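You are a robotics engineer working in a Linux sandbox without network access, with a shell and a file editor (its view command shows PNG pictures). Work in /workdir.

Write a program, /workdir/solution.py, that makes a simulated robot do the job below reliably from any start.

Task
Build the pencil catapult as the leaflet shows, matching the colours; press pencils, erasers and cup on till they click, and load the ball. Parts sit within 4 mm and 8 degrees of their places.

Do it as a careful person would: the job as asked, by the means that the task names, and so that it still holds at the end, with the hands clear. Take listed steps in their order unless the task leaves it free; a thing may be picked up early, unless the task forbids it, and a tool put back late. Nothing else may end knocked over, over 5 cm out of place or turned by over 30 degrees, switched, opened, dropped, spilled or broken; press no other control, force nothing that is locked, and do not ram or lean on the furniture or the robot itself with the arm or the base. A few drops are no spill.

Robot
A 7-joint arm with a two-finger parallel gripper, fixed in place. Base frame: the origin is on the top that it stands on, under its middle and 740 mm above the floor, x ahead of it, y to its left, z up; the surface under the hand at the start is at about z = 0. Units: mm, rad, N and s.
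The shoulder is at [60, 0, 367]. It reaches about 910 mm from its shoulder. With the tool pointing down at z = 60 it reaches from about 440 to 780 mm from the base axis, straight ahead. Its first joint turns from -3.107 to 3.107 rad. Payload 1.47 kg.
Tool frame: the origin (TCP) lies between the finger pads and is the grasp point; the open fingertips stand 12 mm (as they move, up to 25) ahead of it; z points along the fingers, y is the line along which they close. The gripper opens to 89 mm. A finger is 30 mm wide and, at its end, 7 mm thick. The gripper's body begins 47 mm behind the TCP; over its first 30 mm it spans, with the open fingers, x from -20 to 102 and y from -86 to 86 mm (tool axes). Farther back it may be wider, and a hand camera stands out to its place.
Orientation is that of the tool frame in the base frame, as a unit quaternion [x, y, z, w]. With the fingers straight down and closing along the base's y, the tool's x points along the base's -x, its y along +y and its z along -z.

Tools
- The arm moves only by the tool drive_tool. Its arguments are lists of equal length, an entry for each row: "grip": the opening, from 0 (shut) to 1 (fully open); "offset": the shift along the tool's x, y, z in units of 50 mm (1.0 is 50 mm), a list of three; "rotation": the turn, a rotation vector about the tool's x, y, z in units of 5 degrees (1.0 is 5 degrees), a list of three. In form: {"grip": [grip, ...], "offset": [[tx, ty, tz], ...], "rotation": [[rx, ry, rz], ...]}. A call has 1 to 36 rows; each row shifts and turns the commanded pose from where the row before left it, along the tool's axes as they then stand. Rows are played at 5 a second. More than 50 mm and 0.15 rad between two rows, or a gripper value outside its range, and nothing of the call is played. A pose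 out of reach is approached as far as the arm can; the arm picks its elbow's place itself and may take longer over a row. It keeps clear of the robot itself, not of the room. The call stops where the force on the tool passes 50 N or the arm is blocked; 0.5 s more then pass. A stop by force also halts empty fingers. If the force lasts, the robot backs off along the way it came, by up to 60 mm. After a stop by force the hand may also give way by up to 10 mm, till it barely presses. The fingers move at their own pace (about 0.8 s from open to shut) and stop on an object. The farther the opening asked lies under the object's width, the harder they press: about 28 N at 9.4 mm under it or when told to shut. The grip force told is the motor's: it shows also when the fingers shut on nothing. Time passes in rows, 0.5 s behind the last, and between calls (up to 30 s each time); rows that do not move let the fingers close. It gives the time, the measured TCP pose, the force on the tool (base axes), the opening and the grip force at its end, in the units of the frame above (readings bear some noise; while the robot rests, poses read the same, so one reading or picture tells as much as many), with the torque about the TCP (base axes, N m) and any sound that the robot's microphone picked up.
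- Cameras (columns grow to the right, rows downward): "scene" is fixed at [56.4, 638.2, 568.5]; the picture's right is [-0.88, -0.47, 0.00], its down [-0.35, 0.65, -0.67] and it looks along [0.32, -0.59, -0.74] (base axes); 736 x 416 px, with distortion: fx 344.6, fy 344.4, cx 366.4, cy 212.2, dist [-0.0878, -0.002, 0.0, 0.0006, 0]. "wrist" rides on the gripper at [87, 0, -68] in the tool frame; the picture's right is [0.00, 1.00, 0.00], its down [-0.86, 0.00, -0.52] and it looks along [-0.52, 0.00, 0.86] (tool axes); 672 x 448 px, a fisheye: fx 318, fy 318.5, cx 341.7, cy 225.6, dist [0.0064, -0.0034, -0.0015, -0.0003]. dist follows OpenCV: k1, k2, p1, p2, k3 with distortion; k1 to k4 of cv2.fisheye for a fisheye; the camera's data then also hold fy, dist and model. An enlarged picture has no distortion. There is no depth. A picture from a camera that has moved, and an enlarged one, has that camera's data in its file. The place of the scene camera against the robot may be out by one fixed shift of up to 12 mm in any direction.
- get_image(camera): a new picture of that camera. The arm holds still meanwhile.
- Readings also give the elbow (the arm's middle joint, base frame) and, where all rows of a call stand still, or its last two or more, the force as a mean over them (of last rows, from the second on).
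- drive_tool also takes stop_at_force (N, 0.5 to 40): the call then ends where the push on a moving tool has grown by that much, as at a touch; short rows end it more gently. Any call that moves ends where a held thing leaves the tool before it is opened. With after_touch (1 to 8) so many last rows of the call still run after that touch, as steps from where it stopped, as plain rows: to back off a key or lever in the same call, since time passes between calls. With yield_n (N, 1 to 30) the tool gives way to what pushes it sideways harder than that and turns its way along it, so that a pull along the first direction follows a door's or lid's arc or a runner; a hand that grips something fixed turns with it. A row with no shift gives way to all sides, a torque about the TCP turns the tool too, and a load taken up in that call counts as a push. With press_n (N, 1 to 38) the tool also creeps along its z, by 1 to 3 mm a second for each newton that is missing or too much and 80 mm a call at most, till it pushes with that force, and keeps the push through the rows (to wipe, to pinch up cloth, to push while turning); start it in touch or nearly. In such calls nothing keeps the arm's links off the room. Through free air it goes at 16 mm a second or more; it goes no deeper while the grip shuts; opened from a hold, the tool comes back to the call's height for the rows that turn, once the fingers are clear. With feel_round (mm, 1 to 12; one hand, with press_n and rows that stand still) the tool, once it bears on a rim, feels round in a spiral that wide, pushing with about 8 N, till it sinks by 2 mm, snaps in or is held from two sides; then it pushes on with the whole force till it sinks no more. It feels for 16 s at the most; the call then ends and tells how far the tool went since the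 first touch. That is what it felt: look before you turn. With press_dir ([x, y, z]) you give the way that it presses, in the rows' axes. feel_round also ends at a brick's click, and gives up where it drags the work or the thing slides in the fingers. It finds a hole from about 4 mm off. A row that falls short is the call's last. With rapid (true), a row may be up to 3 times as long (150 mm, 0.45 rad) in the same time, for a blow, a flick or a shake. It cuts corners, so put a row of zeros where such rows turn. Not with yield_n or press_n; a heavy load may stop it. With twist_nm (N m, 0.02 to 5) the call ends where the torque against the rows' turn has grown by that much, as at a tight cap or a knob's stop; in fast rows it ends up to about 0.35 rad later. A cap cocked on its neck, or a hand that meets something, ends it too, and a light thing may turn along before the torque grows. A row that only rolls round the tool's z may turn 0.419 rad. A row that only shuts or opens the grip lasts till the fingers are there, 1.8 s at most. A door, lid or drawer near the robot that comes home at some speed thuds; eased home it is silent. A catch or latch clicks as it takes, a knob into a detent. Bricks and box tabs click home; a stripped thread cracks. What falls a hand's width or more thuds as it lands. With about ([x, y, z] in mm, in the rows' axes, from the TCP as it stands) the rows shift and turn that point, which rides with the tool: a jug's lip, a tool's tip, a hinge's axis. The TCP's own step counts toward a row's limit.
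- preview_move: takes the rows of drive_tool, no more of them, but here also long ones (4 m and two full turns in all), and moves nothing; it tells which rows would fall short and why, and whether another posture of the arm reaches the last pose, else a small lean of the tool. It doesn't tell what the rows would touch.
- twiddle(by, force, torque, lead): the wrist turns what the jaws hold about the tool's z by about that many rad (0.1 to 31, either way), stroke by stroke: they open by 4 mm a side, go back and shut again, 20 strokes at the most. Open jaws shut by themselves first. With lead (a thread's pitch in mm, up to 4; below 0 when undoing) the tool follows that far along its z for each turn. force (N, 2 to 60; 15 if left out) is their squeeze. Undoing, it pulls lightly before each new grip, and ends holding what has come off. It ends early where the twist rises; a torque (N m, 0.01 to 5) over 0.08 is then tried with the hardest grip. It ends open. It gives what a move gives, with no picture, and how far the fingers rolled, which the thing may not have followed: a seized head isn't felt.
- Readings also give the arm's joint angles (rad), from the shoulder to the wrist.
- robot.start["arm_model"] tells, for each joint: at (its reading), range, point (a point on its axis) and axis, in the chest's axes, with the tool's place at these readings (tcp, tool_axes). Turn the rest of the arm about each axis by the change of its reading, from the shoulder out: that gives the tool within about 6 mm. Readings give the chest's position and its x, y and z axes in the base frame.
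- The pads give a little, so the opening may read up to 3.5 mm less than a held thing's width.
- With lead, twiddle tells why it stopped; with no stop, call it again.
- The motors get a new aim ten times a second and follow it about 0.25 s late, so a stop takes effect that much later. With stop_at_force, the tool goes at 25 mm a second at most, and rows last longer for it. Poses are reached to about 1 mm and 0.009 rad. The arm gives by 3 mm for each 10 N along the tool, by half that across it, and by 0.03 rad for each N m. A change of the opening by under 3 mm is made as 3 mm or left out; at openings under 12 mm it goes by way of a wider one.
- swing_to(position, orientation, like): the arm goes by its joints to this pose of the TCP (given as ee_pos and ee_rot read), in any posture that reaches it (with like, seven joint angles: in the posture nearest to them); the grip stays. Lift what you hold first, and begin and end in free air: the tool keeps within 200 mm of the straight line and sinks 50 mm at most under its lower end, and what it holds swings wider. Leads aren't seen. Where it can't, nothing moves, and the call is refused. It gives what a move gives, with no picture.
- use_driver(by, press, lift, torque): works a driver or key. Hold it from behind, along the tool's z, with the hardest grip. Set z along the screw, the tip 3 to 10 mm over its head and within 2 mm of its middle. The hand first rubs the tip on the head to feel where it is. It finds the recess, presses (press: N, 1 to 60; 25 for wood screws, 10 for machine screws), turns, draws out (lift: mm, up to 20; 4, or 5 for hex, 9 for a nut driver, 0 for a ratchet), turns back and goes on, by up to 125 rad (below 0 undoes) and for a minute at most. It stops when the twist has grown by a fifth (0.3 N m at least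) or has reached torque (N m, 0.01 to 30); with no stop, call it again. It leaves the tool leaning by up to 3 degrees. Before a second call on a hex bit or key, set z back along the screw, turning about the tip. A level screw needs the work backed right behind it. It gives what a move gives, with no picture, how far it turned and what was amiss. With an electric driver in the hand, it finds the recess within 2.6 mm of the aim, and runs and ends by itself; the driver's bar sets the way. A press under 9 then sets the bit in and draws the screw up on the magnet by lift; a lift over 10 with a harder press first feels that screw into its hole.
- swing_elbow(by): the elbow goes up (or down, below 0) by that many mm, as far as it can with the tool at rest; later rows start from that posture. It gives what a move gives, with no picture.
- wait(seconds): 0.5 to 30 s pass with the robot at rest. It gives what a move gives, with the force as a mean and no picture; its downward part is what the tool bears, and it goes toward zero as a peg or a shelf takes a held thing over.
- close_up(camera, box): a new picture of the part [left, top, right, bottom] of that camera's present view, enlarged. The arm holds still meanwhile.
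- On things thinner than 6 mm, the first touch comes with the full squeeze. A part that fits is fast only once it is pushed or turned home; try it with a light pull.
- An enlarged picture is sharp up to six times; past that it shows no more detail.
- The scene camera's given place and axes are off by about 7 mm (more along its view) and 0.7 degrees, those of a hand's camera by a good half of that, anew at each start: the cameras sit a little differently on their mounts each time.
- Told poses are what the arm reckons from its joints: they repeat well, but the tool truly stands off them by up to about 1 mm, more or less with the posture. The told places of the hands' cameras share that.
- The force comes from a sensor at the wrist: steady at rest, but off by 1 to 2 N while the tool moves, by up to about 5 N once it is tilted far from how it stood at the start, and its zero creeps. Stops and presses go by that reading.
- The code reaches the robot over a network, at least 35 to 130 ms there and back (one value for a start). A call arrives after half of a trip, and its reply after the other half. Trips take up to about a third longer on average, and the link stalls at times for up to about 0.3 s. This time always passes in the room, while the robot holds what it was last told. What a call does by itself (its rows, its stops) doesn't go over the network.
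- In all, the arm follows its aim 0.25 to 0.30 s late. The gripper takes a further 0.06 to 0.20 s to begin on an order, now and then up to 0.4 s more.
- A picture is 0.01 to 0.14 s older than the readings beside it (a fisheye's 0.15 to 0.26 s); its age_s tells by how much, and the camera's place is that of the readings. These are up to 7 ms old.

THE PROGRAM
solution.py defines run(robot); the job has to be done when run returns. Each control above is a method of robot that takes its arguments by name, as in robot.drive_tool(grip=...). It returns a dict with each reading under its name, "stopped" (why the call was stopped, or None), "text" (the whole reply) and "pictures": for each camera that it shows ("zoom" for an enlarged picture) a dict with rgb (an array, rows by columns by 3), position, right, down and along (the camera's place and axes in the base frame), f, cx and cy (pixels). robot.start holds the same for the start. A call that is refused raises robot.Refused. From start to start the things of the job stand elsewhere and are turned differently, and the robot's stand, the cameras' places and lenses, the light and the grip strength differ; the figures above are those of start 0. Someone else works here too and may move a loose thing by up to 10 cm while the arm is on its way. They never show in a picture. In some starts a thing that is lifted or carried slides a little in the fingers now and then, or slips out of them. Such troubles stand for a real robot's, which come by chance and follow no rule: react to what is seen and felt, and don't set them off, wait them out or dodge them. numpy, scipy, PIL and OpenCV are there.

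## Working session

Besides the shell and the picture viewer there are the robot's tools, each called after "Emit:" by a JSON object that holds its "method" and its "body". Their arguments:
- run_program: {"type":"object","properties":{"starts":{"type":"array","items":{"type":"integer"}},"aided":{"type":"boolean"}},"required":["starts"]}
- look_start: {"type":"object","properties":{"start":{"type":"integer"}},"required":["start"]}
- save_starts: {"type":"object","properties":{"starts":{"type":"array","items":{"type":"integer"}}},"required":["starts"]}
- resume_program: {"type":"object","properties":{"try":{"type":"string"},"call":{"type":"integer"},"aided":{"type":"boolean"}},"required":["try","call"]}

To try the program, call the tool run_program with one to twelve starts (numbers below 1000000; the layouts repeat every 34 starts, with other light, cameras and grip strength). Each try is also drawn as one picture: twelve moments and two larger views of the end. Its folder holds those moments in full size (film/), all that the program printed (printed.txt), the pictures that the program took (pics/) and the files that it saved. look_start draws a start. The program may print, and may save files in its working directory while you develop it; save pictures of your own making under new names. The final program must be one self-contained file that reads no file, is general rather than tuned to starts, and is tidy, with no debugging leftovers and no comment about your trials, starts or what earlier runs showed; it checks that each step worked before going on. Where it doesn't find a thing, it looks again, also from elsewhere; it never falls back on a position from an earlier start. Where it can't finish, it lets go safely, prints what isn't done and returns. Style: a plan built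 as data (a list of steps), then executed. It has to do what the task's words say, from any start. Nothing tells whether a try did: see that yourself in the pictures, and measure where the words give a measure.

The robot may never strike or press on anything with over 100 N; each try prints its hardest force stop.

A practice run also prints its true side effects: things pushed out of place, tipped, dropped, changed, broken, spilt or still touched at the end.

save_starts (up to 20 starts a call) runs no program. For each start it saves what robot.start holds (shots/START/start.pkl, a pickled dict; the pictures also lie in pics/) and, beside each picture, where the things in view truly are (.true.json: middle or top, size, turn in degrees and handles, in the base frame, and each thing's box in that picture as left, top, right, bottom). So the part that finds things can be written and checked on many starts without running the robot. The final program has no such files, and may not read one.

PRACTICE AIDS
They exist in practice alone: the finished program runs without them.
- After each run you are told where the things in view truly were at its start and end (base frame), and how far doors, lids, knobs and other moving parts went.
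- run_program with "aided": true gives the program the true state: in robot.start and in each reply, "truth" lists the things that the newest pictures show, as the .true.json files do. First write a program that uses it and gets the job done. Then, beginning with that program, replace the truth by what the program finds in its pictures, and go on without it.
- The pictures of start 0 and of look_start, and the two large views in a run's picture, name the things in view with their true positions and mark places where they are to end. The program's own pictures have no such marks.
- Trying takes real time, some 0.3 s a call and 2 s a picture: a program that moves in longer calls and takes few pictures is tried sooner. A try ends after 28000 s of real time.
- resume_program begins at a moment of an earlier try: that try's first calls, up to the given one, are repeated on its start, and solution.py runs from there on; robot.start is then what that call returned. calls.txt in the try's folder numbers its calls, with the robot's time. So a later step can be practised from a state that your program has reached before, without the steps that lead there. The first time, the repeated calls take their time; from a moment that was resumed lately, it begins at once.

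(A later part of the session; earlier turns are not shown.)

```bash
cd /workdir && ls -la . src dev runs && wc -l src/* && cat build.sh mk.sh
```

```text
.:
total 124
drwxr-xr-x 10 agent agent  4096 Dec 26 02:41 .
drwxr-xr-x 22 root  root   4096 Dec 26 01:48 ..
drwxr-xr-x  2 agent agent  4096 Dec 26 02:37 __pycache__
-rwxr-xr-x  1 agent agent   198 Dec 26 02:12 build.sh
drwxr-xr-x  2 agent agent  4096 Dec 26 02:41 dev
-rwxr-xr-x  1 agent agent   268 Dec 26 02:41 mk.sh
drwxr-xr-x  2 agent agent  4096 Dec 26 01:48 pics
drwxr-xr-x 15 agent agent  4096 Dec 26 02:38 runs
drwxr-xr-x 22 agent agent  4096 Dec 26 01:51 shots
-rw-r--r--  1 agent agent 71321 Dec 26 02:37 solution.py
drwxr-xr-x  2 agent agent  4096 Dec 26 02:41 src
drwxr-xr-x  3 agent agent  4096 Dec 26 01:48 start0
drwxr-xr-x  2 agent agent  4096 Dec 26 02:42 tmp

dev:
total 36
drwxr-xr-x  2 agent agent 4096 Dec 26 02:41 .
drwxr-xr-x 10 agent agent 4096 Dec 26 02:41 ..
-rw-r--r--  1 agent agent 1511 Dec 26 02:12 common.py
-rw-r--r--  1 agent agent 4121 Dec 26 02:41 main.py
-rw-r--r--  1 agent agent 2134 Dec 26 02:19 measure.py
-rw-r--r--  1 agent agent 2237 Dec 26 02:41 offline.py
-rw-r--r--  1 agent agent 1379 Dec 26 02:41 plantest.py
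-rw-r--r--  1 agent agent  690 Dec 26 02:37 survey.py

runs:
total 60
drwxr-xr-x 15 agent agent 4096 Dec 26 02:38 .
drwxr-xr-x 10 agent agent 4096 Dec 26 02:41 ..
drwxr-xr-x  3 agent agent 4096 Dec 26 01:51 002_start1
drwxr-xr-x  4 agent agent 4096 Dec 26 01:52 003_start1
drwxr-xr-x  4 agent agent 4096 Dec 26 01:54 004_start5
drwxr-xr-x  4 agent agent 4096 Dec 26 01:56 005_start5
drwxr-xr-x  4 agent agent 4096 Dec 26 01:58 006_start5
drwxr-xr-x  4 agent agent 4096 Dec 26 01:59 007_start5
drwxr-xr-x  4 agent agent 4096 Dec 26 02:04 008_start5
drwxr-xr-x  4 agent agent 4096 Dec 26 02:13 009_start12
drwxr-xr-x  4 agent agent 4096 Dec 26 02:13 009_start15
drwxr-xr-x  4 agent agent 4096 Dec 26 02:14 009_start6
drwxr-xr-x  4 agent agent 4096 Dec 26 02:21 010_start5
drwxr-xr-x  4 agent agent 4096 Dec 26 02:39 011_start0
drwxr-xr-x  4 agent agent 4096 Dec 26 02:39 011_start1

src:
total 104
drwxr-xr-x  2 agent agent  4096 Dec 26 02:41 .
drwxr-xr-x 10 agent agent  4096 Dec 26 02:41 ..
-rw-r--r--  1 agent agent  6312 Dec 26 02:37 10_geometry.py
-rw-r--r--  1 agent agent  1894 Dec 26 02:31 20_kit.py
-rw-r--r--  1 agent agent  5818 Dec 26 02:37 25_shapes.py
-rw-r--r--  1 agent agent  7165 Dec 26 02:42 30_hand.py
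-rw-r--r--  1 agent agent  9321 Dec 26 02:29 35_view.py
-rw-r--r--  1 agent agent  7984 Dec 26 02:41 37_fit.py
-rw-r--r--  1 agent agent  6018 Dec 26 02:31 38_search.py
-rw-r--r--  1 agent agent 10505 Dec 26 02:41 40_arm.py
-rw-r--r--  1 agent agent  7400 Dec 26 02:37 50_plan.py
-rw-r--r--  1 agent agent  6886 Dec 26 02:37 55_scene.py
-rw-r--r--  1 agent agent  9068 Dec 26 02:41 60_build.py
  173 src/10_geometry.py
   30 src/20_kit.py
  136 src/25_shapes.py
  135 src/30_hand.py
  185 src/35_view.py
  144 src/37_fit.py
  105 src/38_search.py
  222 src/40_arm.py
  137 src/50_plan.py
  127 src/55_scene.py
  192 src/60_build.py
 1586 total
#!/bin/bash
cd /workdir; cat src/*.py > solution.py
if [ -n "$1" ]; then cat dev/common.py >> solution.py; for f in "$@"; do cat dev/$f.py >> solution.py; done; fi
python3 -m py_compile solution.py
#!/bin/bash
# mk.sh [until] [run ckpt]: dev build, optionally resumed
cd /workdir; ./build.sh main $EXTRA
[ -n "$1" ] && echo "UNTIL=$1" >> solution.py
[ -n "$2" ] && echo "RESUME='$(cat runs/$2/ck$3.txt)'" >> solution.py && grep "checkpoint $3 " runs/$2/log.txt
true
```

```bash
cd /workdir && cat src/00* src/10_geometry.py src/20_kit.py src/25_shapes.py
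```

```text
"""Builds the pencil catapult of the leaflet.

The program finds the kit by its four coloured sockets, calibrates the hand camera on them and
maps the loose parts. It then works through PLAN: each part is measured, gripped, measured again
in the hand, fitted, and checked. Lengths are mm. Poses are 4 x 4 matrices in the kit's frame:
origin on the table under the middle of the base, x toward the leaflet, y toward the arm's post.
"""
import functools
import itertools
from dataclasses import dataclass, field

import cv2
import numpy as np
from scipy.optimize import least_squares
from scipy.spatial.transform import Rotation

EX, EY, UP = np.eye(3)


class Trouble(Exception):
    """An attempt did not work out."""


# ---------------------------------------------------------------------------------- geometry

def frame(place=(0, 0, 0), axes=np.eye(3)):
    pose = np.eye(4)
    pose[:3, :3], pose[:3, 3] = axes, place
    return pose


def turn(axis, degrees):
    return Rotation.from_rotvec(unit(axis) * np.radians(degrees)).as_matrix()


def unit(v):
    v = np.asarray(v, float)
    return v / np.maximum(np.linalg.norm(v, axis=-1, keepdims=True), 1e-9)


def norm(v):
    return np.linalg.norm(v, axis=-1)


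def apply(pose, points):
    return np.asarray(points, float) @ pose[:3, :3].T + pose[:3, 3]


def inverse(pose):
    return frame(-pose[:3, :3].T @ pose[:3, 3], pose[:3, :3].T)


def shifted(pose, by):
    return frame(pose[:3, 3] + by, pose[:3, :3])


def nudge(six):
    """The pose of a shift (mm) and a rotation vector (rad)."""
    return frame(six[:3], Rotation.from_rotvec(six[3:]).as_matrix())


def rotvec(axes):
    return Rotation.from_matrix(axes).as_rotvec()


def angle(a, b):
    return np.degrees(np.arccos(np.clip(unit(a) @ unit(b), -1, 1)))


def swing_onto(a, b):
    """The least rotation that takes direction a to direction b."""
    normal = np.cross(a, b)
    if norm(normal) < 1e-6:
        normal = np.cross(a, EX if abs(a[0]) < 0.9 else EY)
    return turn(normal, angle(a, b))


def pointing_down(yaw, tilt=0):
    """Tool axes with the camera toward yaw; a tilt above 0 leans the hand away from the camera."""
    return turn(UP, yaw) @ np.diag([1., -1, -1]) @ turn(EY, tilt)


def circle(radius, z, count=32, x=0, y=0):
    a = np.linspace(0, 2 * np.pi, count, endpoint=False)
    return np.c_[x + radius * np.cos(a), y + radius * np.sin(a), np.full(count, float(z))]


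@dataclass
class Solid:
    """A box whose upright edges may be rounded, up to a cylinder."""
    pose: np.ndarray
    half: np.ndarray
    rounding: float = 0
    colour: str = ''

    def moved(self, pose):
        return Solid(pose @ self.pose, self.half, self.rounding, self.colour)

    def grown(self, by):
        return Solid(self.pose, self.half + by, self.rounding and self.rounding + by, self.colour)

    def skin(self, spacing):
        """Points on the surface."""
        ticks = [np.linspace(-h, h, int(np.ceil(2 * h / spacing)) + 1) for h in self.half]
        grid = np.stack(np.meshgrid(*ticks), -1).reshape(-1, 3)
        grid = grid[(abs(grid) >= self.half - 1e-6).any(1)]
        if self.rounding:
            core = np.clip(grid[:, :2], self.rounding - self.half[:2], self.half[:2] - self.rounding)
            rest = grid[:, :2] - core
            grid[:, :2] = core + unit(rest) * abs(rest).max(1, keepdims=True)
        return apply(self.pose, grid)


def box(x, y, z, colour='', rounding=0):
    span = np.sort([x, y, z], 1).astype(float)
    return Solid(frame(span.mean(1)), (span[:, 1] - span[:, 0]) / 2, rounding, colour)


def rod(x, y, radius, z, colour=''):
    return box((x - radius, x + radius), (y - radius, y + radius), z, colour, radius)


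class Obstacles:
    """A set of solids that answers distance and line-of-sight questions."""

    def __init__(self, solids):
        self.solids = list(solids)
        back = np.array([inverse(s.pose) for s in self.solids])
        self.axes, self.origin = back[:, :3, :3], back[:, :3, 3]
        self.half = np.array([s.half for s in self.solids])
        self.rounding = np.array([s.rounding for s in self.solids], float)

    def local(self, points, some=slice(None)):
        return points @ self.axes[some].transpose(0, 2, 1) + self.origin[some, None]

    def distances(self, points, some=slice(None)):
        """Signed distances, solids by points."""
        over = abs(self.local(points, some)) - self.half[some, None]
        rounding = self.rounding[some, None]
        x, y, z = over[..., 0] + rounding, over[..., 1] + rounding, over[..., 2]
        side = np.hypot(np.maximum(x, 0), np.maximum(y, 0)) + np.minimum(np.maximum(x, y), 0) - rounding
        return np.hypot(np.maximum(side, 0), np.maximum(z, 0)) + np.minimum(np.maximum(side, z), 0)

    def nearest(self, points):
        """For each of many points, the distance to the nearest solid, if that is under 15."""
        gaps = np.full(len(points), 15.)
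        for k, solid in enumerate(self.solids):
            extent = abs(solid.pose[:3, :3]) @ solid.half + 15
            some = np.flatnonzero(abs(points[:, 1] - solid.pose[1, 3]) < extent[1])
            some = some[(abs(points[some] - solid.pose[:3, 3]) < extent).all(1)]
            gaps[some] = np.minimum(gaps[some], self.distances(points[some], [k])[0])
        return gaps

    def clearance(self, points, radii=0., enough=15.):
        """The least gap between the solids and a cluster of balls, up to enough."""
        middle = points.mean(0)
        extent = (norm(points - middle) + radii).max()
        near = np.flatnonzero(self.distances(middle[None])[:, 0] < extent + enough)
        return min(enough, (self.distances(points, near) - radii).min()) if len(near) else enough

    def free_share(self, eye, points):
        """How much of the way from the eye to each point is free."""
        start = self.local(eye[None])
        way = self.local(points) - start
        way[abs(way) < 1e-9] = 1e-9
        a, b = (-self.half[:, None] - start) / way, (self.half[:, None] - start) / way
        enter, leave = np.minimum(a, b).max(2), np.maximum(a, b).min(2)
        return np.where((enter < leave) & (leave > 0), enter, 1).min(0, initial=1)

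    def hides(self, eye, points, short=1.5):
        return self.free_share(eye, points + unit(eye - points) * short) < 1


# ------------------------------------------------------------------ the kit and its surroundings

TRAY_TOP, BASE_TOP = 11, 28
SOCKETS = {'blue': (36, -53), 'green': (36, 3), 'yellow': (-36, -53), 'red': (-36, 3)}
RING_RADIUS = 13.85
HOLDERS = {'blue': (95, 240), 'green': (95, -240), 'yellow': (95, -180), 'red': (95, 180)}
PEGS = [(x, s * y) for x, y in ((85, 300), (30, 300), (-130, 180), (-130, 240)) for s in (1, -1)]
FLOORS = [box((-900, 360), (-600, 630), (-40, 0)),
          box((-169, 129.5), (-349, 349), (0, TRAY_TOP)),
          box((-60, 60), (-110, 110), (TRAY_TOP, BASE_TOP), 'wood')]
RESTS = ([box((-65, -35), (s * y - 5, s * y + 5), (TRAY_TOP, 19)) for y in (191, 219) for s in (1, -1)]
         + [box((-132, -102), (y - 5, y + 5), (TRAY_TOP, 23.3)) for y in (-64.5, 64.5)]
         + [box((-71, 71), y, (TRAY_TOP, 21)) for y in ((-121, -78), (-12, 12), (78, 121))])
FIXTURES = (RESTS + [box((-16, 16), (74, 95), (BASE_TOP, 72)), box((-79, -51), (-313, -285), (TRAY_TOP, 15))]
            + [box((x - 13, x + 13), (y - 13, y + 13), (TRAY_TOP, 30.5)) for x, y in HOLDERS.values()]
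            + [rod(x, y, 5, (TRAY_TOP, 23)) for x, y in PEGS])
LEAFLET = box((0, 3), (-212, 212), (0, 300), 'any').moved(frame((154, 0, 0), turn(EY, 28)))
BIN = box((-74, 207), (-580, -384), (0, 90), rounding=15)
ROOM = [LEAFLET, BIN, box((175, 340), (-200, 200), (0, 20)),
        box((360, 500), (-900, 900), (0, 1500)), box((-900, 500), (630, 800), (0, 1500))]
STAND = [box((-200, 141), (-132, 217), (74, 100), 'any'), rod(20, 0, 125, (0, 74), 'any'),
         rod(60, 0, 64, (100, 125), 'any'), rod(60, 0, 50, (125, 250), 'any'),
         rod(60, 0, 70, (250, 430), 'any'), rod(-90, 150, 45, (100, 900), 'any')]


def floor_height(points):
    return np.max([(s.pose[2, 3] + s.half[2]) * (abs(points[..., :2] - s.pose[:2, 3]) <= s.half[:2]).all(-1)
                   for s in FLOORS], 0)


# -------------------------------------------------------------------------------------- the parts

@dataclass
class Grip:
    """A way to grip. The fingers close along the pose's y on a line along its z, within span.

    reaches: how far the pads may stand out beyond that line; None lays it across their middle.
    """
    pose: np.ndarray
    width: float
    span: tuple
    reaches: tuple


@dataclass(eq=False)
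class Shape:
    """A kind of part, upright in its own frame.

    hulls: its convex pieces, as (corners, colour). rims: circles on its level faces, as (x, y, z,
    radius, which way the face looks, colour); a hole's radius is below 0. solids: the room it takes.
    spins: in how many turns about z it looks the same. reversible: whether it does so upside down.
    """
    name: str
    colour: str
    hulls: list
    rims: list
    solids: list
    grips: list
    spins: int = 24
    reversible: bool = False

    def __post_init__(self):
        self.corners = np.vstack([corners for corners, _ in self.hulls])
        self.middle = (self.corners.min(0) + self.corners.max(0)) / 2
        self.skin = np.vstack([solid.skin(4) for solid in self.solids])
        self.round = self.spins > 2

    def about_middle(self, axes):
        return frame(self.middle - axes @ self.middle, axes)

    def variants(self, pose):
        """The poses that look like the given one; a round part's first has its y level."""
        if self.round and abs(pose[2, 2]) < 0.999:
            pose = pose @ frame(axes=turn(UP, np.degrees(np.arctan2(pose[2, 1], pose[2, 0]))))
        flips = [np.eye(3), turn(EX, 180)][:1 + self.reversible]
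        return [pose @ self.about_middle(turn(UP, 360 * k / self.spins) @ flip)
                for k in range(self.spins) for flip in flips]


def turned(*profile, x=0):
    return np.vstack([circle(radius, z, x=x) for radius, z in profile])


def slab(x, y, z):
    return np.array(list(itertools.product(x, y, z)), float)


def lengthwise(z):
    return frame((0, 0, z), turn(EY, 90))


def sleeve_grips(width, span, height):
    """Across a short cylinder, or else from end to end."""
    return [Grip(frame(), width, span, (None, 7, 4.5)),
            Grip(frame((0, 0, height / 2), turn(EX, 90)), height, (-7, 7), (7, 5))]


def pencil(colour):
    hulls = [(turned((5.35, 0), (5.35, 87.8)), colour), (turned((5, 87.8), (2.6, 97.2)), 'cork'),
             (turned((2.6, 97.2), (1.1, 103.2)), colour)]
    solids = [rod(0, 0, 5.4, (0, 92)), rod(0, 0, 3.8, (92, 98)), rod(0, 0, 2.2, (98, 103.5))]
    return Shape(f'{colour} pencil', colour, hulls, [], solids, [Grip(frame(), 10.4, (38, 87), (None, 4))])


def eraser(colour):
    hulls = [(turned((8.45, 0), (8.45, 28.5), (4, 36.5)), colour)]
    solids = [rod(0, 0, 8.3, (0, 31)), rod(0, 0, 6, (31, 36.5))]
    return Shape(f'{colour} eraser', colour, hulls, [(0, 0, 0, -5.8, -1, colour)], solids,
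                 sleeve_grips(16.4, (3, 28), 36.5))


def bar(name, colour, height, pieces, grips, reversible):
    holes = [(x, 0, z, -6.1, side, colour) for x in (-28, 28) for z, side in ((0, -1), (height, 1))]
    return Shape(name, colour, [(slab(x, (-11, 11), z), colour) for x, z in pieces], holes,
                 [box((-43, 43), (-11, 11), (0, height))], grips, 2, reversible)


def throwing_arm():
    beam, hub = ((-74.6, 123.3), (-8, 8), (-4.2, 4.6)), ((-8.7, 8.7), (-22.8, 22.8), (-6.1, 6.1))
    hulls = [(slab(*beam), 'wood'), (slab(*hub), 'wood'), (turned((11.1, 4.6), (11.1, 8.1), x=-63.3), 'red'),
             (turned((3.7, -50.5), (3.7, 50.5)) @ turn(EX, 90).T, 'yellow')]
    solids = [box(*beam), box(*hub), box((-3.7, 3.7), (-52, 52), (-3.7, 3.7)),
              rod(-63.3, 0, 11.1, (4.6, 8.1)), rod(ARM_PEG[0], 0, 3.1, (4.6, 11.4))]
    return Shape('throwing arm', 'wood', hulls, [(-63.3, 0, 8.1, 11.1, 1, 'red')], solids,
                 [Grip(lengthwise(3), 16, (12, 66), (9, 6.5))], 1)


ARM_PEG = np.array([109.4, 0, 4.6])
PENCIL, ERASER = ({colour: make(colour) for colour in SOCKETS} for make in (pencil, eraser))
TUBE = Shape('tube', 'black', [(turned((8.85, 0), (8.85, 35.6)), 'black')],
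             [(0, 0, 0.5, 6.1, -1, 'bore'), (0, 0, 35.1, 6.1, 1, 'bore')], [rod(0, 0, 8.8, (0, 35.6))],
             sleeve_grips(17.4, (3, 35), 35.6), reversible=True)
BLOCK = bar('block', 'wood', 17.5, [((-43, -4.3), (0, 17.5)), ((4.3, 43), (0, 17.5)), ((-4.3, 4.3), (0, 8.5))],
            [Grip(lengthwise(12), 22, (-43.5, 43.5), (9, 6, 3)),
             Grip(lengthwise(8.75) @ frame(axes=turn(UP, 90)), 17.5, (-43.5, 43.5), (8,))], False)
KEEPER = bar('keeper', 'white', 8, [((-43, 43), (0, 8))],
             [Grip(lengthwise(6.5), 22, (-43.5, 43.5), (4.5,)),
              Grip(lengthwise(4) @ frame(axes=turn(UP, 90)), 8, (-43.5, 43.5), (8,))], True)
THROWER = throwing_arm()
CUP = Shape('cup', 'orange', [(turned((15.9, 0), (15.9, 20)), 'orange')],
            [(0, 0, 20, -13.5, 1, 'orange'), (0, 0, 0, -3.4, -1, 'orange')], [rod(0, 0, 16, (0, 20))],
            [Grip(frame(), 31.8, (4, 19), (None, 9))])
BALL = Shape('ball', 'cork', [(turned(*(11.3 * circle(1, 0, 24)[:13, 1::-1])), 'cork')], [],
             [rod(0, 0, 7, (-11, 11)), rod(0, 0, 11, (-6, 6))], [Grip(frame(), 22.4, (-5, 4), (None, 7))])


@dataclass(eq=False)
class Thing:
    """A part in the room. Its pose is None while its place is not known."""
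    shape: Shape
    pose: np.ndarray = None
    last_place: np.ndarray = None
    fitted: bool = False

    @property
    def place(self):
        return self.last_place if self.pose is None else apply(self.pose, self.shape.middle)

    @property
    def solids(self):
        return [] if self.pose is None else [solid.moved(self.pose) for solid in self.shape.solids]

    def lose(self):
        self.last_place, self.pose, self.fitted = self.place, None, False

cat: 'src/00*': No such file or directory
```

```bash
cd /workdir && cat src/30_hand.py src/35_view.py src/37_fit.py
```

```text
# ------------------------------------------------------------------------- the hand and the arm

FULL_OPENING, PAD_HALF_WIDTH, PAD_HEEL = 89, 15.5, -15
HAND_BODY = [box((-22, 22), (-52, 52), (-75, -46), rounding=10), box((-32, 32), (-52, 52), (-125, -75), rounding=15),
             box((-38, 38), (-47, 47), (-158, -125), rounding=25), box((-39, 39), (-54, 39), (-190, -158), rounding=35),
             box((-59, -30), (-17, 17), (-123, -84)),
             box((-16, 16), (-15, 15), (-28, 1)).moved(frame((87, 0, -68), turn(EY, -31))),
             box((-80, -16), (-7, 7), (-28, -15)).moved(frame((87, 0, -68), turn(EY, -31)))]


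def fingertip(opening):
    """How far the fingertips stand ahead of the TCP."""
    return np.sqrt(55 ** 2 - (opening / 2 - 9) ** 2) - 30


def fingers(opening):
    """Pads, finger bones, knuckles and links."""
    y, tip, wide = opening / 2, fingertip(opening), (-PAD_HALF_WIDTH, PAD_HALF_WIDTH)
    link = np.interp(opening, (0, 16, 89), (53, 60, 86))
    pieces = [(wide, (y, y + 7), (tip - 40, tip)), ((-10, 10), (y + 7, y + 13.5), (tip - 40, tip - 11)),
              ((-15, 15), (y, y + 20), (tip - 56, tip - 40)), ((-15, 15), (y, y + 34), (-50, tip - 56)),
              ((-9, 9), (y + 20, link), (-75, tip - 62))]
    return [box(x, np.multiply(side, across), z) for x, across, z in pieces for side in (1, -1)]


class Hand:
    """The hand's shape at a given opening."""

    @staticmethod
    @functools.cache
    def clusters(opening):
        """Surface points, in clusters, with the margin that each has to keep."""
        groups = ((fingers(opening)[:4], 4, 0), (fingers(opening)[4:], 7, 2), (HAND_BODY[:5], 10, 3), (HAND_BODY[5:], 10, 4))
        return [(np.vstack([s.skin(spacing) for s in solids]), margin) for solids, spacing, margin in groups]

    @staticmethod
    @functools.cache
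    def screen(opening):
        return Obstacles(s.grown(0.6) for s in fingers(opening) + HAND_BODY[:1])

    @classmethod
    def clearance(cls, obstacles, pose, opening):
        least = np.inf
        for points, margin in cls.clusters(round(opening)):
            least = min(least, obstacles.clearance(apply(pose, points), margin))
            if least < 0:
                break
        return least


class Kinematics:
    """Forward and inverse kinematics in the robot's base frame, for many postures at once."""
    LINK_RADII = np.array([52, 55, 50, 48, 48, 48, 50, 46, 46, 44, 42.])

    def __init__(self, start):
        model, chest = start['arm_model'], np.array(start['chest position'])
        self.at, self.range = np.array(model['at']), np.array(model['range'])
        self.axis, self.point = unit(model['axis']), np.array(model['point']) + chest
        axes = Rotation.from_matrix(np.transpose(model['tool_axes'])).as_matrix()
        self.tool = frame(model['tcp'] + chest, axes)
        self.skew = np.array([np.cross(np.eye(3), a) for a in self.axis])

    def forward(self, joints):
        """The tool's poses, and the joints' axes and points."""
        joints = np.atleast_2d(joints)
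        axes, shift = np.tile(np.eye(3), (len(joints), 1, 1)), np.zeros((len(joints), 3))
        hinges, points = [], []
        for k, by in enumerate((joints - self.at).T[:, :, None, None]):
            hinges.append(axes @ self.axis[k])
            points.append(axes @ self.point[k] + shift)
            axes = axes @ (np.eye(3) + np.sin(by) * self.skew[k] + (1 - np.cos(by)) * self.skew[k] @ self.skew[k])
            shift = points[-1] - axes @ self.point[k]
        poses = np.tile(np.eye(4), (len(joints), 1, 1))
        poses[:, :3, :3], poses[:, :3, 3] = axes @ self.tool[:3, :3], axes @ self.tool[:3, 3] + shift
        return poses, np.stack(hinges, 1), np.stack(points, 1)

    def solve(self, goals, seeds, elbow_pull=0.3, rounds=30):
        """Postures near the seeds that reach the goals, and which of them do so within range."""
        joints = np.array(seeds, float)
        for k in range(rounds + 1):
            poses, hinges, points = self.forward(joints)
            error = np.c_[(goals[:, :3, 3] - poses[:, :3, 3]) / 300,
                          rotvec(goals[:, :3, :3] @ poses[:, :3, :3].transpose(0, 2, 1))]
            if k == rounds:
                break
            slope = np.concatenate([np.cross(hinges, poses[:, None, :3, 3] - points) / 300, hinges], 2)
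            wish = np.zeros_like(joints)
            if k < rounds - 5:
                wish[:, 2] = -elbow_pull * joints[:, 2]
                wish[:, 4::2] = 4 * elbow_pull * (np.clip(joints[:, 4::2], -2.5, 2.5) - joints[:, 4::2])
            gram = slope.transpose(0, 2, 1) @ slope + 5e-4 * np.eye(6)
            rest = error[..., None] - slope.transpose(0, 2, 1) @ wish[..., None]
            step = wish + (slope @ np.linalg.solve(gram, rest))[..., 0]
            joints += step / np.maximum(1, abs(step).max(1, keepdims=True) / 0.5)
            if elbow_pull:
                joints[:, ::2] = (joints[:, ::2] + np.pi) % (2 * np.pi) - np.pi
        inside = ((joints > self.range[:, 0] + 0.1) & (joints < self.range[:, 1] - 0.1)).all(1)
        return joints, inside & (norm(error) < 0.003) & (self.stretch(points) < 643)

    @staticmethod
    def stretch(points):
        return norm(points[:, 5] - points[:, 1])

    def postures(self, goals):
        """For each goal, the elbow-up postures that reach it, one for each way of holding the wrist."""
        if not len(goals):
            return []
        goals = np.array(goals)
        wrists = ((0, 0.9), (1.6, 1.2), (-1.6, 1.2), (0, -0.8))
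        behind = goals[:, :3, 3] - 200 * goals[:, :3, 2] - self.point[0]
        seeds = np.array([[np.arctan2(y, x), 0.3, 0, 2, roll, pitch, 0]
                          for x, y, _ in behind for roll, pitch in wrists])
        goals = np.repeat(goals, len(wrists), 0)
        rest = self.forward(seeds)[0][:, :3, :3].transpose(0, 2, 1) @ goals[:, :3, :3]
        seeds[:, 6] = np.arctan2(rest[:, 1, 0] - rest[:, 0, 1], rest[:, 0, 0] + rest[:, 1, 1])
        joints, good = self.solve(goals, seeds)
        good &= (abs(joints[:, 2]) < 0.8) & (joints[:, 3] > 0.5)
        return [list(q[ok]) for q, ok in zip(joints.reshape(-1, len(wrists), 7), good.reshape(-1, len(wrists)))]

    def links(self, joints):
        """The middles of balls (LINK_RADII) that cover the arm from the elbow to the flange."""
        (pose,), (hinge,), (point,) = self.forward(joints)
        wrist, tcp, ahead = point[5], pose[:3, 3], pose[:3, 2]
        forearm = [wrist - hinge[4] * back for back in (240, 170, 110, 50)]
        return np.array([point[3], wrist - hinge[4] * 320] + forearm
                        + [wrist, wrist + hinge[5] * 35, wrist - hinge[5] * 35, tcp - ahead * 255, tcp - ahead * 205])

    def strain(self, joints):
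        """A cost that grows toward the joints' ends, a stretched arm and a straight wrist."""
        room = np.minimum(joints - self.range[:, 0], self.range[:, 1] - joints)
        stretch = self.stretch(self.forward(joints)[2])[0]
        return (np.maximum(0, 0.5 - room).sum() * 4 + max(0, stretch - 610) / 15
                + max(0, 0.25 - abs(joints[5])) * 3 + 0.2 * abs(joints[4]))


# --------------------------------------------------------------------------------------- pictures

def camera_pose(picture):
    axes = np.column_stack([picture[k] for k in ('right', 'down', 'along')])
    return frame(picture['position'], Rotation.from_matrix(axes).as_matrix())


class View:
    """A picture with its camera, placed in the kit's frame by the arm's present calibration."""

    def __init__(self, picture, arm, told=None, on_hand=True):
        self.arm, self.on_hand = arm, on_hand
        self.rgb = cv2.GaussianBlur(picture['rgb'].astype(np.float32), (0, 0), 0.7)
        self.told = camera_pose(picture) if told is None else told
        self.tool, self.opening = arm.told, arm.opening
        self.focal = np.array([picture['f'], picture.get('fy', picture['f'])])
        self.centre = np.array([picture['cx'], picture['cy']])
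        self.fisheye = picture.get('model') == 'fisheye'
        self.dist = np.array(picture.get('dist', np.zeros(5)), float)

    @property
    def pose(self):
        pose = inverse(self.arm.kit) @ self.told
        return pose @ self.arm.camera_error if self.on_hand else pose

    @property
    def eye(self):
        return self.pose[:3, 3]

    def project(self, points):
        return self.project_local(apply(inverse(self.pose), points))

    def project_local(self, local):
        flat, depth, k = local[..., :2], local[..., 2:], self.dist
        if self.fisheye:
            radius = norm(flat)[..., None] + 1e-9
            a = np.arctan2(radius, depth)
            return flat / radius * a * np.polyval([*k[3::-1], 1], a * a) * self.focal + self.centre
        flat = flat / np.maximum(depth, 1)
        square = np.minimum((flat ** 2).sum(-1, keepdims=True), 3)
        return flat * (1 + k[0] * square + k[1] * square ** 2) * self.focal + self.centre

    def rays(self, pixels):
        pixels = np.array(pixels, float).reshape(-1, 1, 2)
        matrix = np.array([[self.focal[0], 0, self.centre[0]], [0, self.focal[1], self.centre[1]], [0, 0, 1]])
        undistort = cv2.fisheye.undistortPoints if self.fisheye else cv2.undistortPoints
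        flat = undistort(pixels, matrix, self.dist).reshape(-1, 2)
        return unit(np.c_[flat, np.ones(len(flat))]) @ self.pose[:3, :3].T

    def on_level(self, pixels, z):
        rays = self.rays(pixels)
        return self.eye + rays * ((z - self.eye[2]) / np.minimum(rays[:, 2:], -0.05))

    def contains(self, pixels, border=3):
        size = np.array(self.rgb.shape[1::-1])
        inside = ((pixels > border) & (pixels < size - 1 - border)).all(-1)
        return inside & (norm((pixels - self.centre) / self.focal) < 1.03) if self.fisheye else inside

    def mm_per_pixel(self, point):
        return norm(point - self.eye) / self.focal[0]

    def screened(self, points, screens):
        """Which points lie behind the fingers or the given obstacles."""
        hidden = screens.hides(self.eye, points) if screens else np.zeros(len(points), bool)
        if self.on_hand:
            to_tool = inverse(self.tool) @ self.arm.kit
            hidden |= Hand.screen(round(self.opening)).hides(apply(to_tool, self.eye), apply(to_tool, points), 0)
        return hidden


def sample(image, pixels):
    pixels = np.asarray(pixels, np.float32)
    return cv2.remap(image, pixels[..., 0], pixels[..., 1], cv2.INTER_LINEAR, borderMode=cv2.BORDER_REPLICATE)


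def blobs(mask):
    """The middles and areas of a mask's connected pieces."""
    _, _, stats, middles = cv2.connectedComponentsWithStats(mask.astype(np.uint8), connectivity=4)
    return middles[1:], stats[1:, cv2.CC_STAT_AREA]


def spot_sockets(view):
    """The kit's pose in the view's frame from the pattern of its coloured rings, or None."""
    hue, saturation, _ = cv2.split(cv2.cvtColor(view.rgb / 255, cv2.COLOR_RGB2HSV))
    ranges = {'blue': (222, 22, 0.5), 'green': (145, 35, 0.3), 'yellow': (55, 22, 0.5), 'red': (0, 22, 0.35)}
    spots = []
    for colour in SOCKETS:
        middle, spread, least = ranges[colour]
        middles, areas = blobs((abs((hue - middle + 180) % 360 - 180) < spread) & (saturation > least))
        if not (areas > 8).any():
            return None
        places = view.on_level(middles[areas > 8], BASE_TOP)
        sizes = areas[areas > 8] * view.mm_per_pixel(places) ** 2 / abs(unit(places - view.eye)[:, 2])
        spots.append(places[(sizes > 150) & (sizes < 1100)] @ [1, 1j, 0])
    pattern = np.array(list(SOCKETS.values())) @ [1, 1j]
    best, least = None, 4
    for first, second in itertools.product(spots[0], spots[3]):
        spin = (second - first) / (pattern[3] - pattern[0])
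        if abs(abs(spin) - 1) < 0.08 and len(spots[1]) and len(spots[2]):
            origin = first - spin * pattern[0]
            miss = max(abs(spots[k] - origin - spin * pattern[k]).min() for k in (1, 2))
            if miss < least:
                best, least = frame((origin.real, origin.imag, 0), turn(UP, np.angle(spin, deg=True))), miss
    return best


def ring_middle(view, middle):
    """The pixel of a ring's middle, from its outer edge; None if the edge is not seen as a circle."""
    middle, spokes = np.array(middle, float), circle(1, 0, 48)
    design = np.c_[spokes[:, :2], np.ones(len(spokes))]
    for span in (4.5, 2.5, 1.6):
        radii = RING_RADIUS + np.linspace(-span, span, 19)
        colours = sample(view.rgb, view.project(middle + spokes[:, None] * radii[:, None]))
        colours = colours / (colours.sum(2, keepdims=True) + 1) if span > 4 else colours
        slope = norm(np.diff(colours, axis=1))
        weight = np.maximum(slope - 0.6 * slope.max(1, keepdims=True), 0) + 1e-9
        edges = weight @ (radii[1:] + radii[:-1]) / 2 / weight.sum(1)
        fit = least_squares(lambda x: design @ x - edges, [0, 0, RING_RADIUS], loss='cauchy', f_scale=0.25)
        middle[:2] += fit.x[:2]
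    good = np.percentile(abs(fit.fun), 70) < 0.4 and abs(fit.x[2] - RING_RADIUS) < 0.7
    return view.project(middle) if good else None


def strongest_step(slope, offsets):
    """For each row of slopes, the place of its peak to a fraction of a step."""
    peak = slope[:, 1:-1].argmax(1) + 1
    before, top, after = (np.take_along_axis(slope, (peak + k)[:, None], 1)[:, 0] for k in (-1, 0, 1))
    between = np.clip(0.5 * (before - after) / np.minimum(before - 2 * top + after, -1e-9), -1, 1)
    return offsets[peak] + between * (offsets[1] - offsets[0]), top


def finger_edges(arm, views):
    """Points on the open fingers' outline (tool frame), with their pixels and the outline's normals there."""
    y, tip = views[0].opening / 2, fingertip(views[0].opening)
    lines = [((-10, y, tip - 0.25), (8, y, tip - 0.25), (0, -1, 0)),
             ((-14.8, y, tip - 8), (-14.8, y, tip - 32), (0, -1, 0)),
             ((14.7, y + 3, tip - 0.6), (14.7, y + 5.5, tip - 0.6), (0, 0, 1))]
    grey = np.mean([view.rgb.mean(2) for view in views], 0)
    to_camera, offsets, found = inverse(arm.mount @ arm.camera_error), np.arange(-8, 8.1, 0.5), []
    for (start, end, outward), side in itertools.product(lines, ([1, 1, 1], [1, -1, 1])):
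        points = np.linspace(start, end, 5) * side
        pixels, beyond = (views[0].project_local(apply(to_camera, points + np.multiply(outward, side) * by))
                          for by in (0, 1))
        along = unit(pixels[-1] - pixels[0])
        normal = unit(beyond[2] - pixels[2] - along * ((beyond[2] - pixels[2]) @ along))
        profile = sample(grey, pixels[:, None] + offsets[:, None] * normal)
        places, _ = strongest_step(np.gradient(profile, axis=1), offsets)
        found += [(point, pixel + place * normal, normal) for point, pixel, place in zip(points, pixels, places)]
    return [np.array(column) for column in zip(*found)]


def calibrate(arm, views, with_fingers=False):
    """Fits the kit's pose and the hand camera's mounting error to the rings and the fingers."""
    rings = np.array([(*place, BASE_TOP) for place in SOCKETS.values()], float)
    seen = []
    for view in views:
        offset = spot_sockets(view)
        for ring in rings if offset is not None else ():
            pixel = ring_middle(view, apply(offset, ring))
            if pixel is not None:
                seen.append((view, ring, pixel, view.mm_per_pixel(ring)))
    if len(seen) < 3:
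        raise Trouble('the sockets are not in sight')
    mounts = np.array([inverse(view.tool) @ view.told for view in views])
    arm.mount = frame(mounts[:, :3, 3].mean(0), Rotation.from_matrix(mounts[:, :3, :3]).mean().as_matrix())
    if with_fingers:
        points, pixels, normals = finger_edges(arm, views)

    def poses(x):
        return arm.kit @ frame(x[:3], turn(UP, x[3])), nudge(np.r_[x[4:7], np.radians(x[7:])])

    def misses(x):
        kit, error = poses(x)
        found = [(v.project_local(apply(inverse(v.told @ error) @ kit, ring)) - pixel) * scale / 0.3
                 for v, ring, pixel, scale in seen]
        if with_fingers:
            off = views[0].project_local(apply(inverse(arm.mount @ error), points)) - pixels
            found.append((off * normals).sum(1) / 0.4)
        return np.r_[np.concatenate(found), kit[2, 3] / 0.7, x[4:7] / 4, x[7:] / 0.4]

    fit = least_squares(misses, np.zeros(10), loss='soft_l1', f_scale=2)
    arm.kit, arm.camera_error = poses(fit.x)
    return fit.fun


# ------------------------------------------------------------------ fitting shapes to the pictures

# The ranges of log(red / green), log(blue / green) and log(brightness / that of the base's top).
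COLOURS = {'red': ((0.5, 9), (-0.45, 0.3), (-2.6, 9)), 'green': ((-9, -0.5), (-1.3, -0.18), (-2.6, 9)),
           'blue': ((-9, -0.1), (0.36, 9), (-2.6, 9)), 'yellow': ((-0.12, 0.24), (-9, -0.66), (-2.2, 9)),
           'orange': ((0.33, 0.9), (-9, -0.5), (-2.2, 9)), 'cork': ((0.09, 0.22), (-0.55, -0.3), (-1.5, 0.2)),
           'wood': ((-0.05, 0.14), (-0.4, -0.12), (-1.4, 0.5)), 'white': ((-0.15, -0.04), (-0.08, 0.08), (-0.7, 0.8)),
           'black': ((-0.16, 0), (-0.1, 0.1), (-9, -1.05)), 'bore': ((-0.3, 0.3), (-0.4, 0.2), (-9, -1.8)),
           'hole': ((-0.35, 0.35), (-0.7, 0.2), (-9, -0.85))}
GROUND = Obstacles(FLOORS + RESTS)


def tones(rgb):
    """Two hues and the brightness, as logarithms, of white-balanced colours. In the dark, hues fade to grey."""
    logs = np.log(rgb + 4)
    level = logs.mean(-1, keepdims=True) - np.log(140)
    hues, slack = logs[..., ::2] - logs[..., 1:2], 0.4 * np.clip(-1.35 - level, 0, 0.7)
    return np.concatenate([hues - np.clip(hues - (-0.09, 0), -slack, slack), level], -1)


def likeness(tone, ranges):
    outside = np.maximum(np.maximum(ranges[..., 0] - tone, tone - ranges[..., 1]), 0)
    soft = np.array([0.05, 0.07, 0.35]) + 0.25 * np.clip(abs(ranges).min(-1), 0, 0.5) * [1, 1, 0]
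    return np.exp(-0.5 * ((outside / soft) ** 2).sum(-1))


def outline(shape, pose, view, screens):
    """A shape's visible edges: points in its frame, outward normals in the picture, colour ranges, which are rims."""
    to_camera = inverse(view.pose) @ pose
    eye = inverse(to_camera)[:3, 3]

    def flat(points):
        local = apply(to_camera, points)
        return local[:, :2] / np.maximum(local[:, 2:], 5)

    loops = [corners[cv2.convexHull(flat(corners).astype(np.float32), returnPoints=False)[:, 0]]
             for corners, _ in shape.hulls]
    curves = [(loop, colour) for loop, (_, colour) in zip(loops, shape.hulls)]
    for x, y, z, radius, side, colour in shape.rims:
        if unit(eye - (x, y, z))[2] * side > 0.25:
            curves.append((circle(abs(radius), z, x=x, y=y)[::int(-side * np.sign(radius))], colour))
    points, ways, ranges, rims = [], [], [], []
    for k, (loop, colour) in enumerate(curves):
        sides = np.roll(loop, -1, 0) - loop
        run = np.r_[0, np.cumsum(norm(flat(loop + sides) - flat(loop)))] * norm(eye - loop.mean(0))
        count = int(np.clip(run[-1] / 2.2, 8, 90))
        index, share = np.divmod(np.interp((np.arange(count) + 0.5) / count * run[-1], run, range(len(run))), 1)
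        found = loop[index.astype(int)] + share[:, None] * sides[index.astype(int)]
        free = np.ones(count, bool)
        for other in (loops[:k] + loops[k + 1:] if k < len(loops) else ()):
            way, off = unit(flat(np.roll(other, -1, 0)) - flat(other)), flat(found)[:, None] - flat(other)
            free &= (way[:, 0] * off[..., 1] - way[:, 1] * off[..., 0]).min(1) < -0.7 / norm(eye)
        points.append(found[free])
        ways.append(unit(sides[index.astype(int)][free]))
        ranges.append(np.tile(COLOURS[colour], (free.sum(), 1, 1)))
        rims.append(np.full(free.sum(), k >= len(loops)))
    points, ways, ranges, rims = map(np.concatenate, (points, ways, ranges, rims))
    pixels = view.project_local(apply(to_camera, points))
    normals = unit(view.project_local(apply(to_camera, points + 0.1 * ways)) - pixels)[:, ::-1] * [1, -1]
    seen = view.contains(pixels) & (apply(to_camera, points)[:, 2] > 10)
    seen &= ~view.screened(apply(pose, points), screens)
    return points[seen], normals[seen], ranges[seen], rims[seen]


def edge_scores(view, pixels, normals, ranges, rims, span):
    """Offsets along the normals (pixels), and how much each looks like the part's edge (0 to 1)."""
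    step = max(0.5, span / 16)
    reach, gap = int(max(span / step, 4)), int(np.ceil(1.4 / step))
    offsets = np.arange(-reach - gap, reach + gap + 1) * step
    tone = tones(sample(view.rgb, pixels[:, None] + offsets[:, None] * normals[:, None]) * view.arm.gains)
    like = likeness(tone, ranges[:, None])
    level = np.exp(tone[..., 2:] / 2)
    look = np.concatenate([tone[..., :2] * level * 1.3, level * 1.4], -1)
    inner, outer = slice(0, -2 * gap), slice(2 * gap, None)
    contrast = norm(look[:, inner] - look[:, outer])
    scores = contrast ** 2 / (contrast ** 2 + 0.1 ** 2) * like[:, inner] * (1 - np.where(rims, 0.2, 0.6)[:, None] * like[:, outer])
    sharp = norm(np.gradient(look, axis=1))[:, gap:-gap] * 2 * gap
    peaks = cv2.dilate(sharp, np.ones((1, 2 * gap + 1)))
    return offsets[gap:-gap], scores * (sharp / (peaks + 1e-9)) ** 3


@dataclass
class Fit:
    """A pose, the share of its outline that lies on edges (in all, and in the worst view), and that outline's size."""
    pose: np.ndarray
    support: float = 0
    worst: float = 0
    count: int = 0


def fit_shape(shape, pose, views, screens, spans, freedom, pivot=None, resting=False):
    """Draws a shape's outline onto the edges in the views, looking within spans (mm) one after another.

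    freedom: how far it is likely to be off along (mm) and about (degrees) the pivot's axes.
    resting: whether it lies on the ground.
    """
    pivot = frame(apply(pose, shape.middle)) if pivot is None else pivot
    start, state = pose, np.zeros(6)
    freedom = np.array(freedom) * np.repeat([1, np.pi / 180], 3)

    def posed(six):
        return pivot @ nudge(six) @ inverse(pivot) @ start

    for span in spans:
        pose, nudged = posed(state), [posed(state + d) for d in np.eye(6) * 1e-3]
        lines = []
        for view in views:
            points, normals, *kinds = outline(shape, pose, view, screens)
            if len(points):
                scale, pixels = view.mm_per_pixel(apply(pose, shape.middle)), view.project(apply(pose, points))
                moved = view.project(np.array([apply(p, points) for p in nudged]))
                offsets, scores = edge_scores(view, pixels, normals, *kinds, span / scale)
                lines.append((((moved - pixels) * normals).sum(2).T * 1e3 * scale, offsets * scale, scores, scale))
        if not lines:
            return Fit(pose)
        change = np.zeros(6)
        if resting:
            gaps = GROUND.distances(apply(pose, shape.skin)).min(0)
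            low = shape.skin[gaps < gaps.min() + 4]
            gaps, *lifted = (GROUND.distances(apply(p, low)).min(0) for p in [pose] + nudged)
            lifts = (np.array(lifted) - gaps).T * 1e3
        for width in span * np.array([0.6, 0.5, 0.4, 0.3, 0.25, 0.2]):
            gram, pull = np.diag(freedom ** -2.), -state / freedom ** 2
            for slopes, offsets, scores, scale in lines:
                spread = max(width, 0.8 * scale)
                weights = scores ** 2 * np.exp(-0.5 * ((offsets - (slopes @ change)[:, None]) / spread) ** 2)
                best = weights.max(1)
                trust = best / (best + 0.1) / (0.3 + spread) ** 2
                gram += slopes.T * trust @ slopes
                pull += slopes.T * trust @ (weights @ offsets / (weights.sum(1) + 1e-12))
            if resting:
                now = gaps + lifts @ change
                touching = now <= max(0, now.min())
                trust = touching * 30 / np.sqrt(touching.sum()) / (1 + max(0, now.min() / width) ** 4) / (0.3 + width) ** 2
                gram += lifts.T * trust @ lifts
                pull -= lifts.T * trust @ gaps
            change = np.linalg.solve(gram, pull)
        state += change
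    hits = [np.minimum(2 * (scores * (abs(offsets - (slopes @ change)[:, None]) < 0.45 + 0.7 * scale)).max(1), 1)
            for slopes, offsets, scores, scale in lines]
    worst = min((part.mean() for part in hits if len(part) >= 12), default=0)
    return Fit(posed(state), np.concatenate(hits).mean(), worst, sum(map(len, hits)))
```

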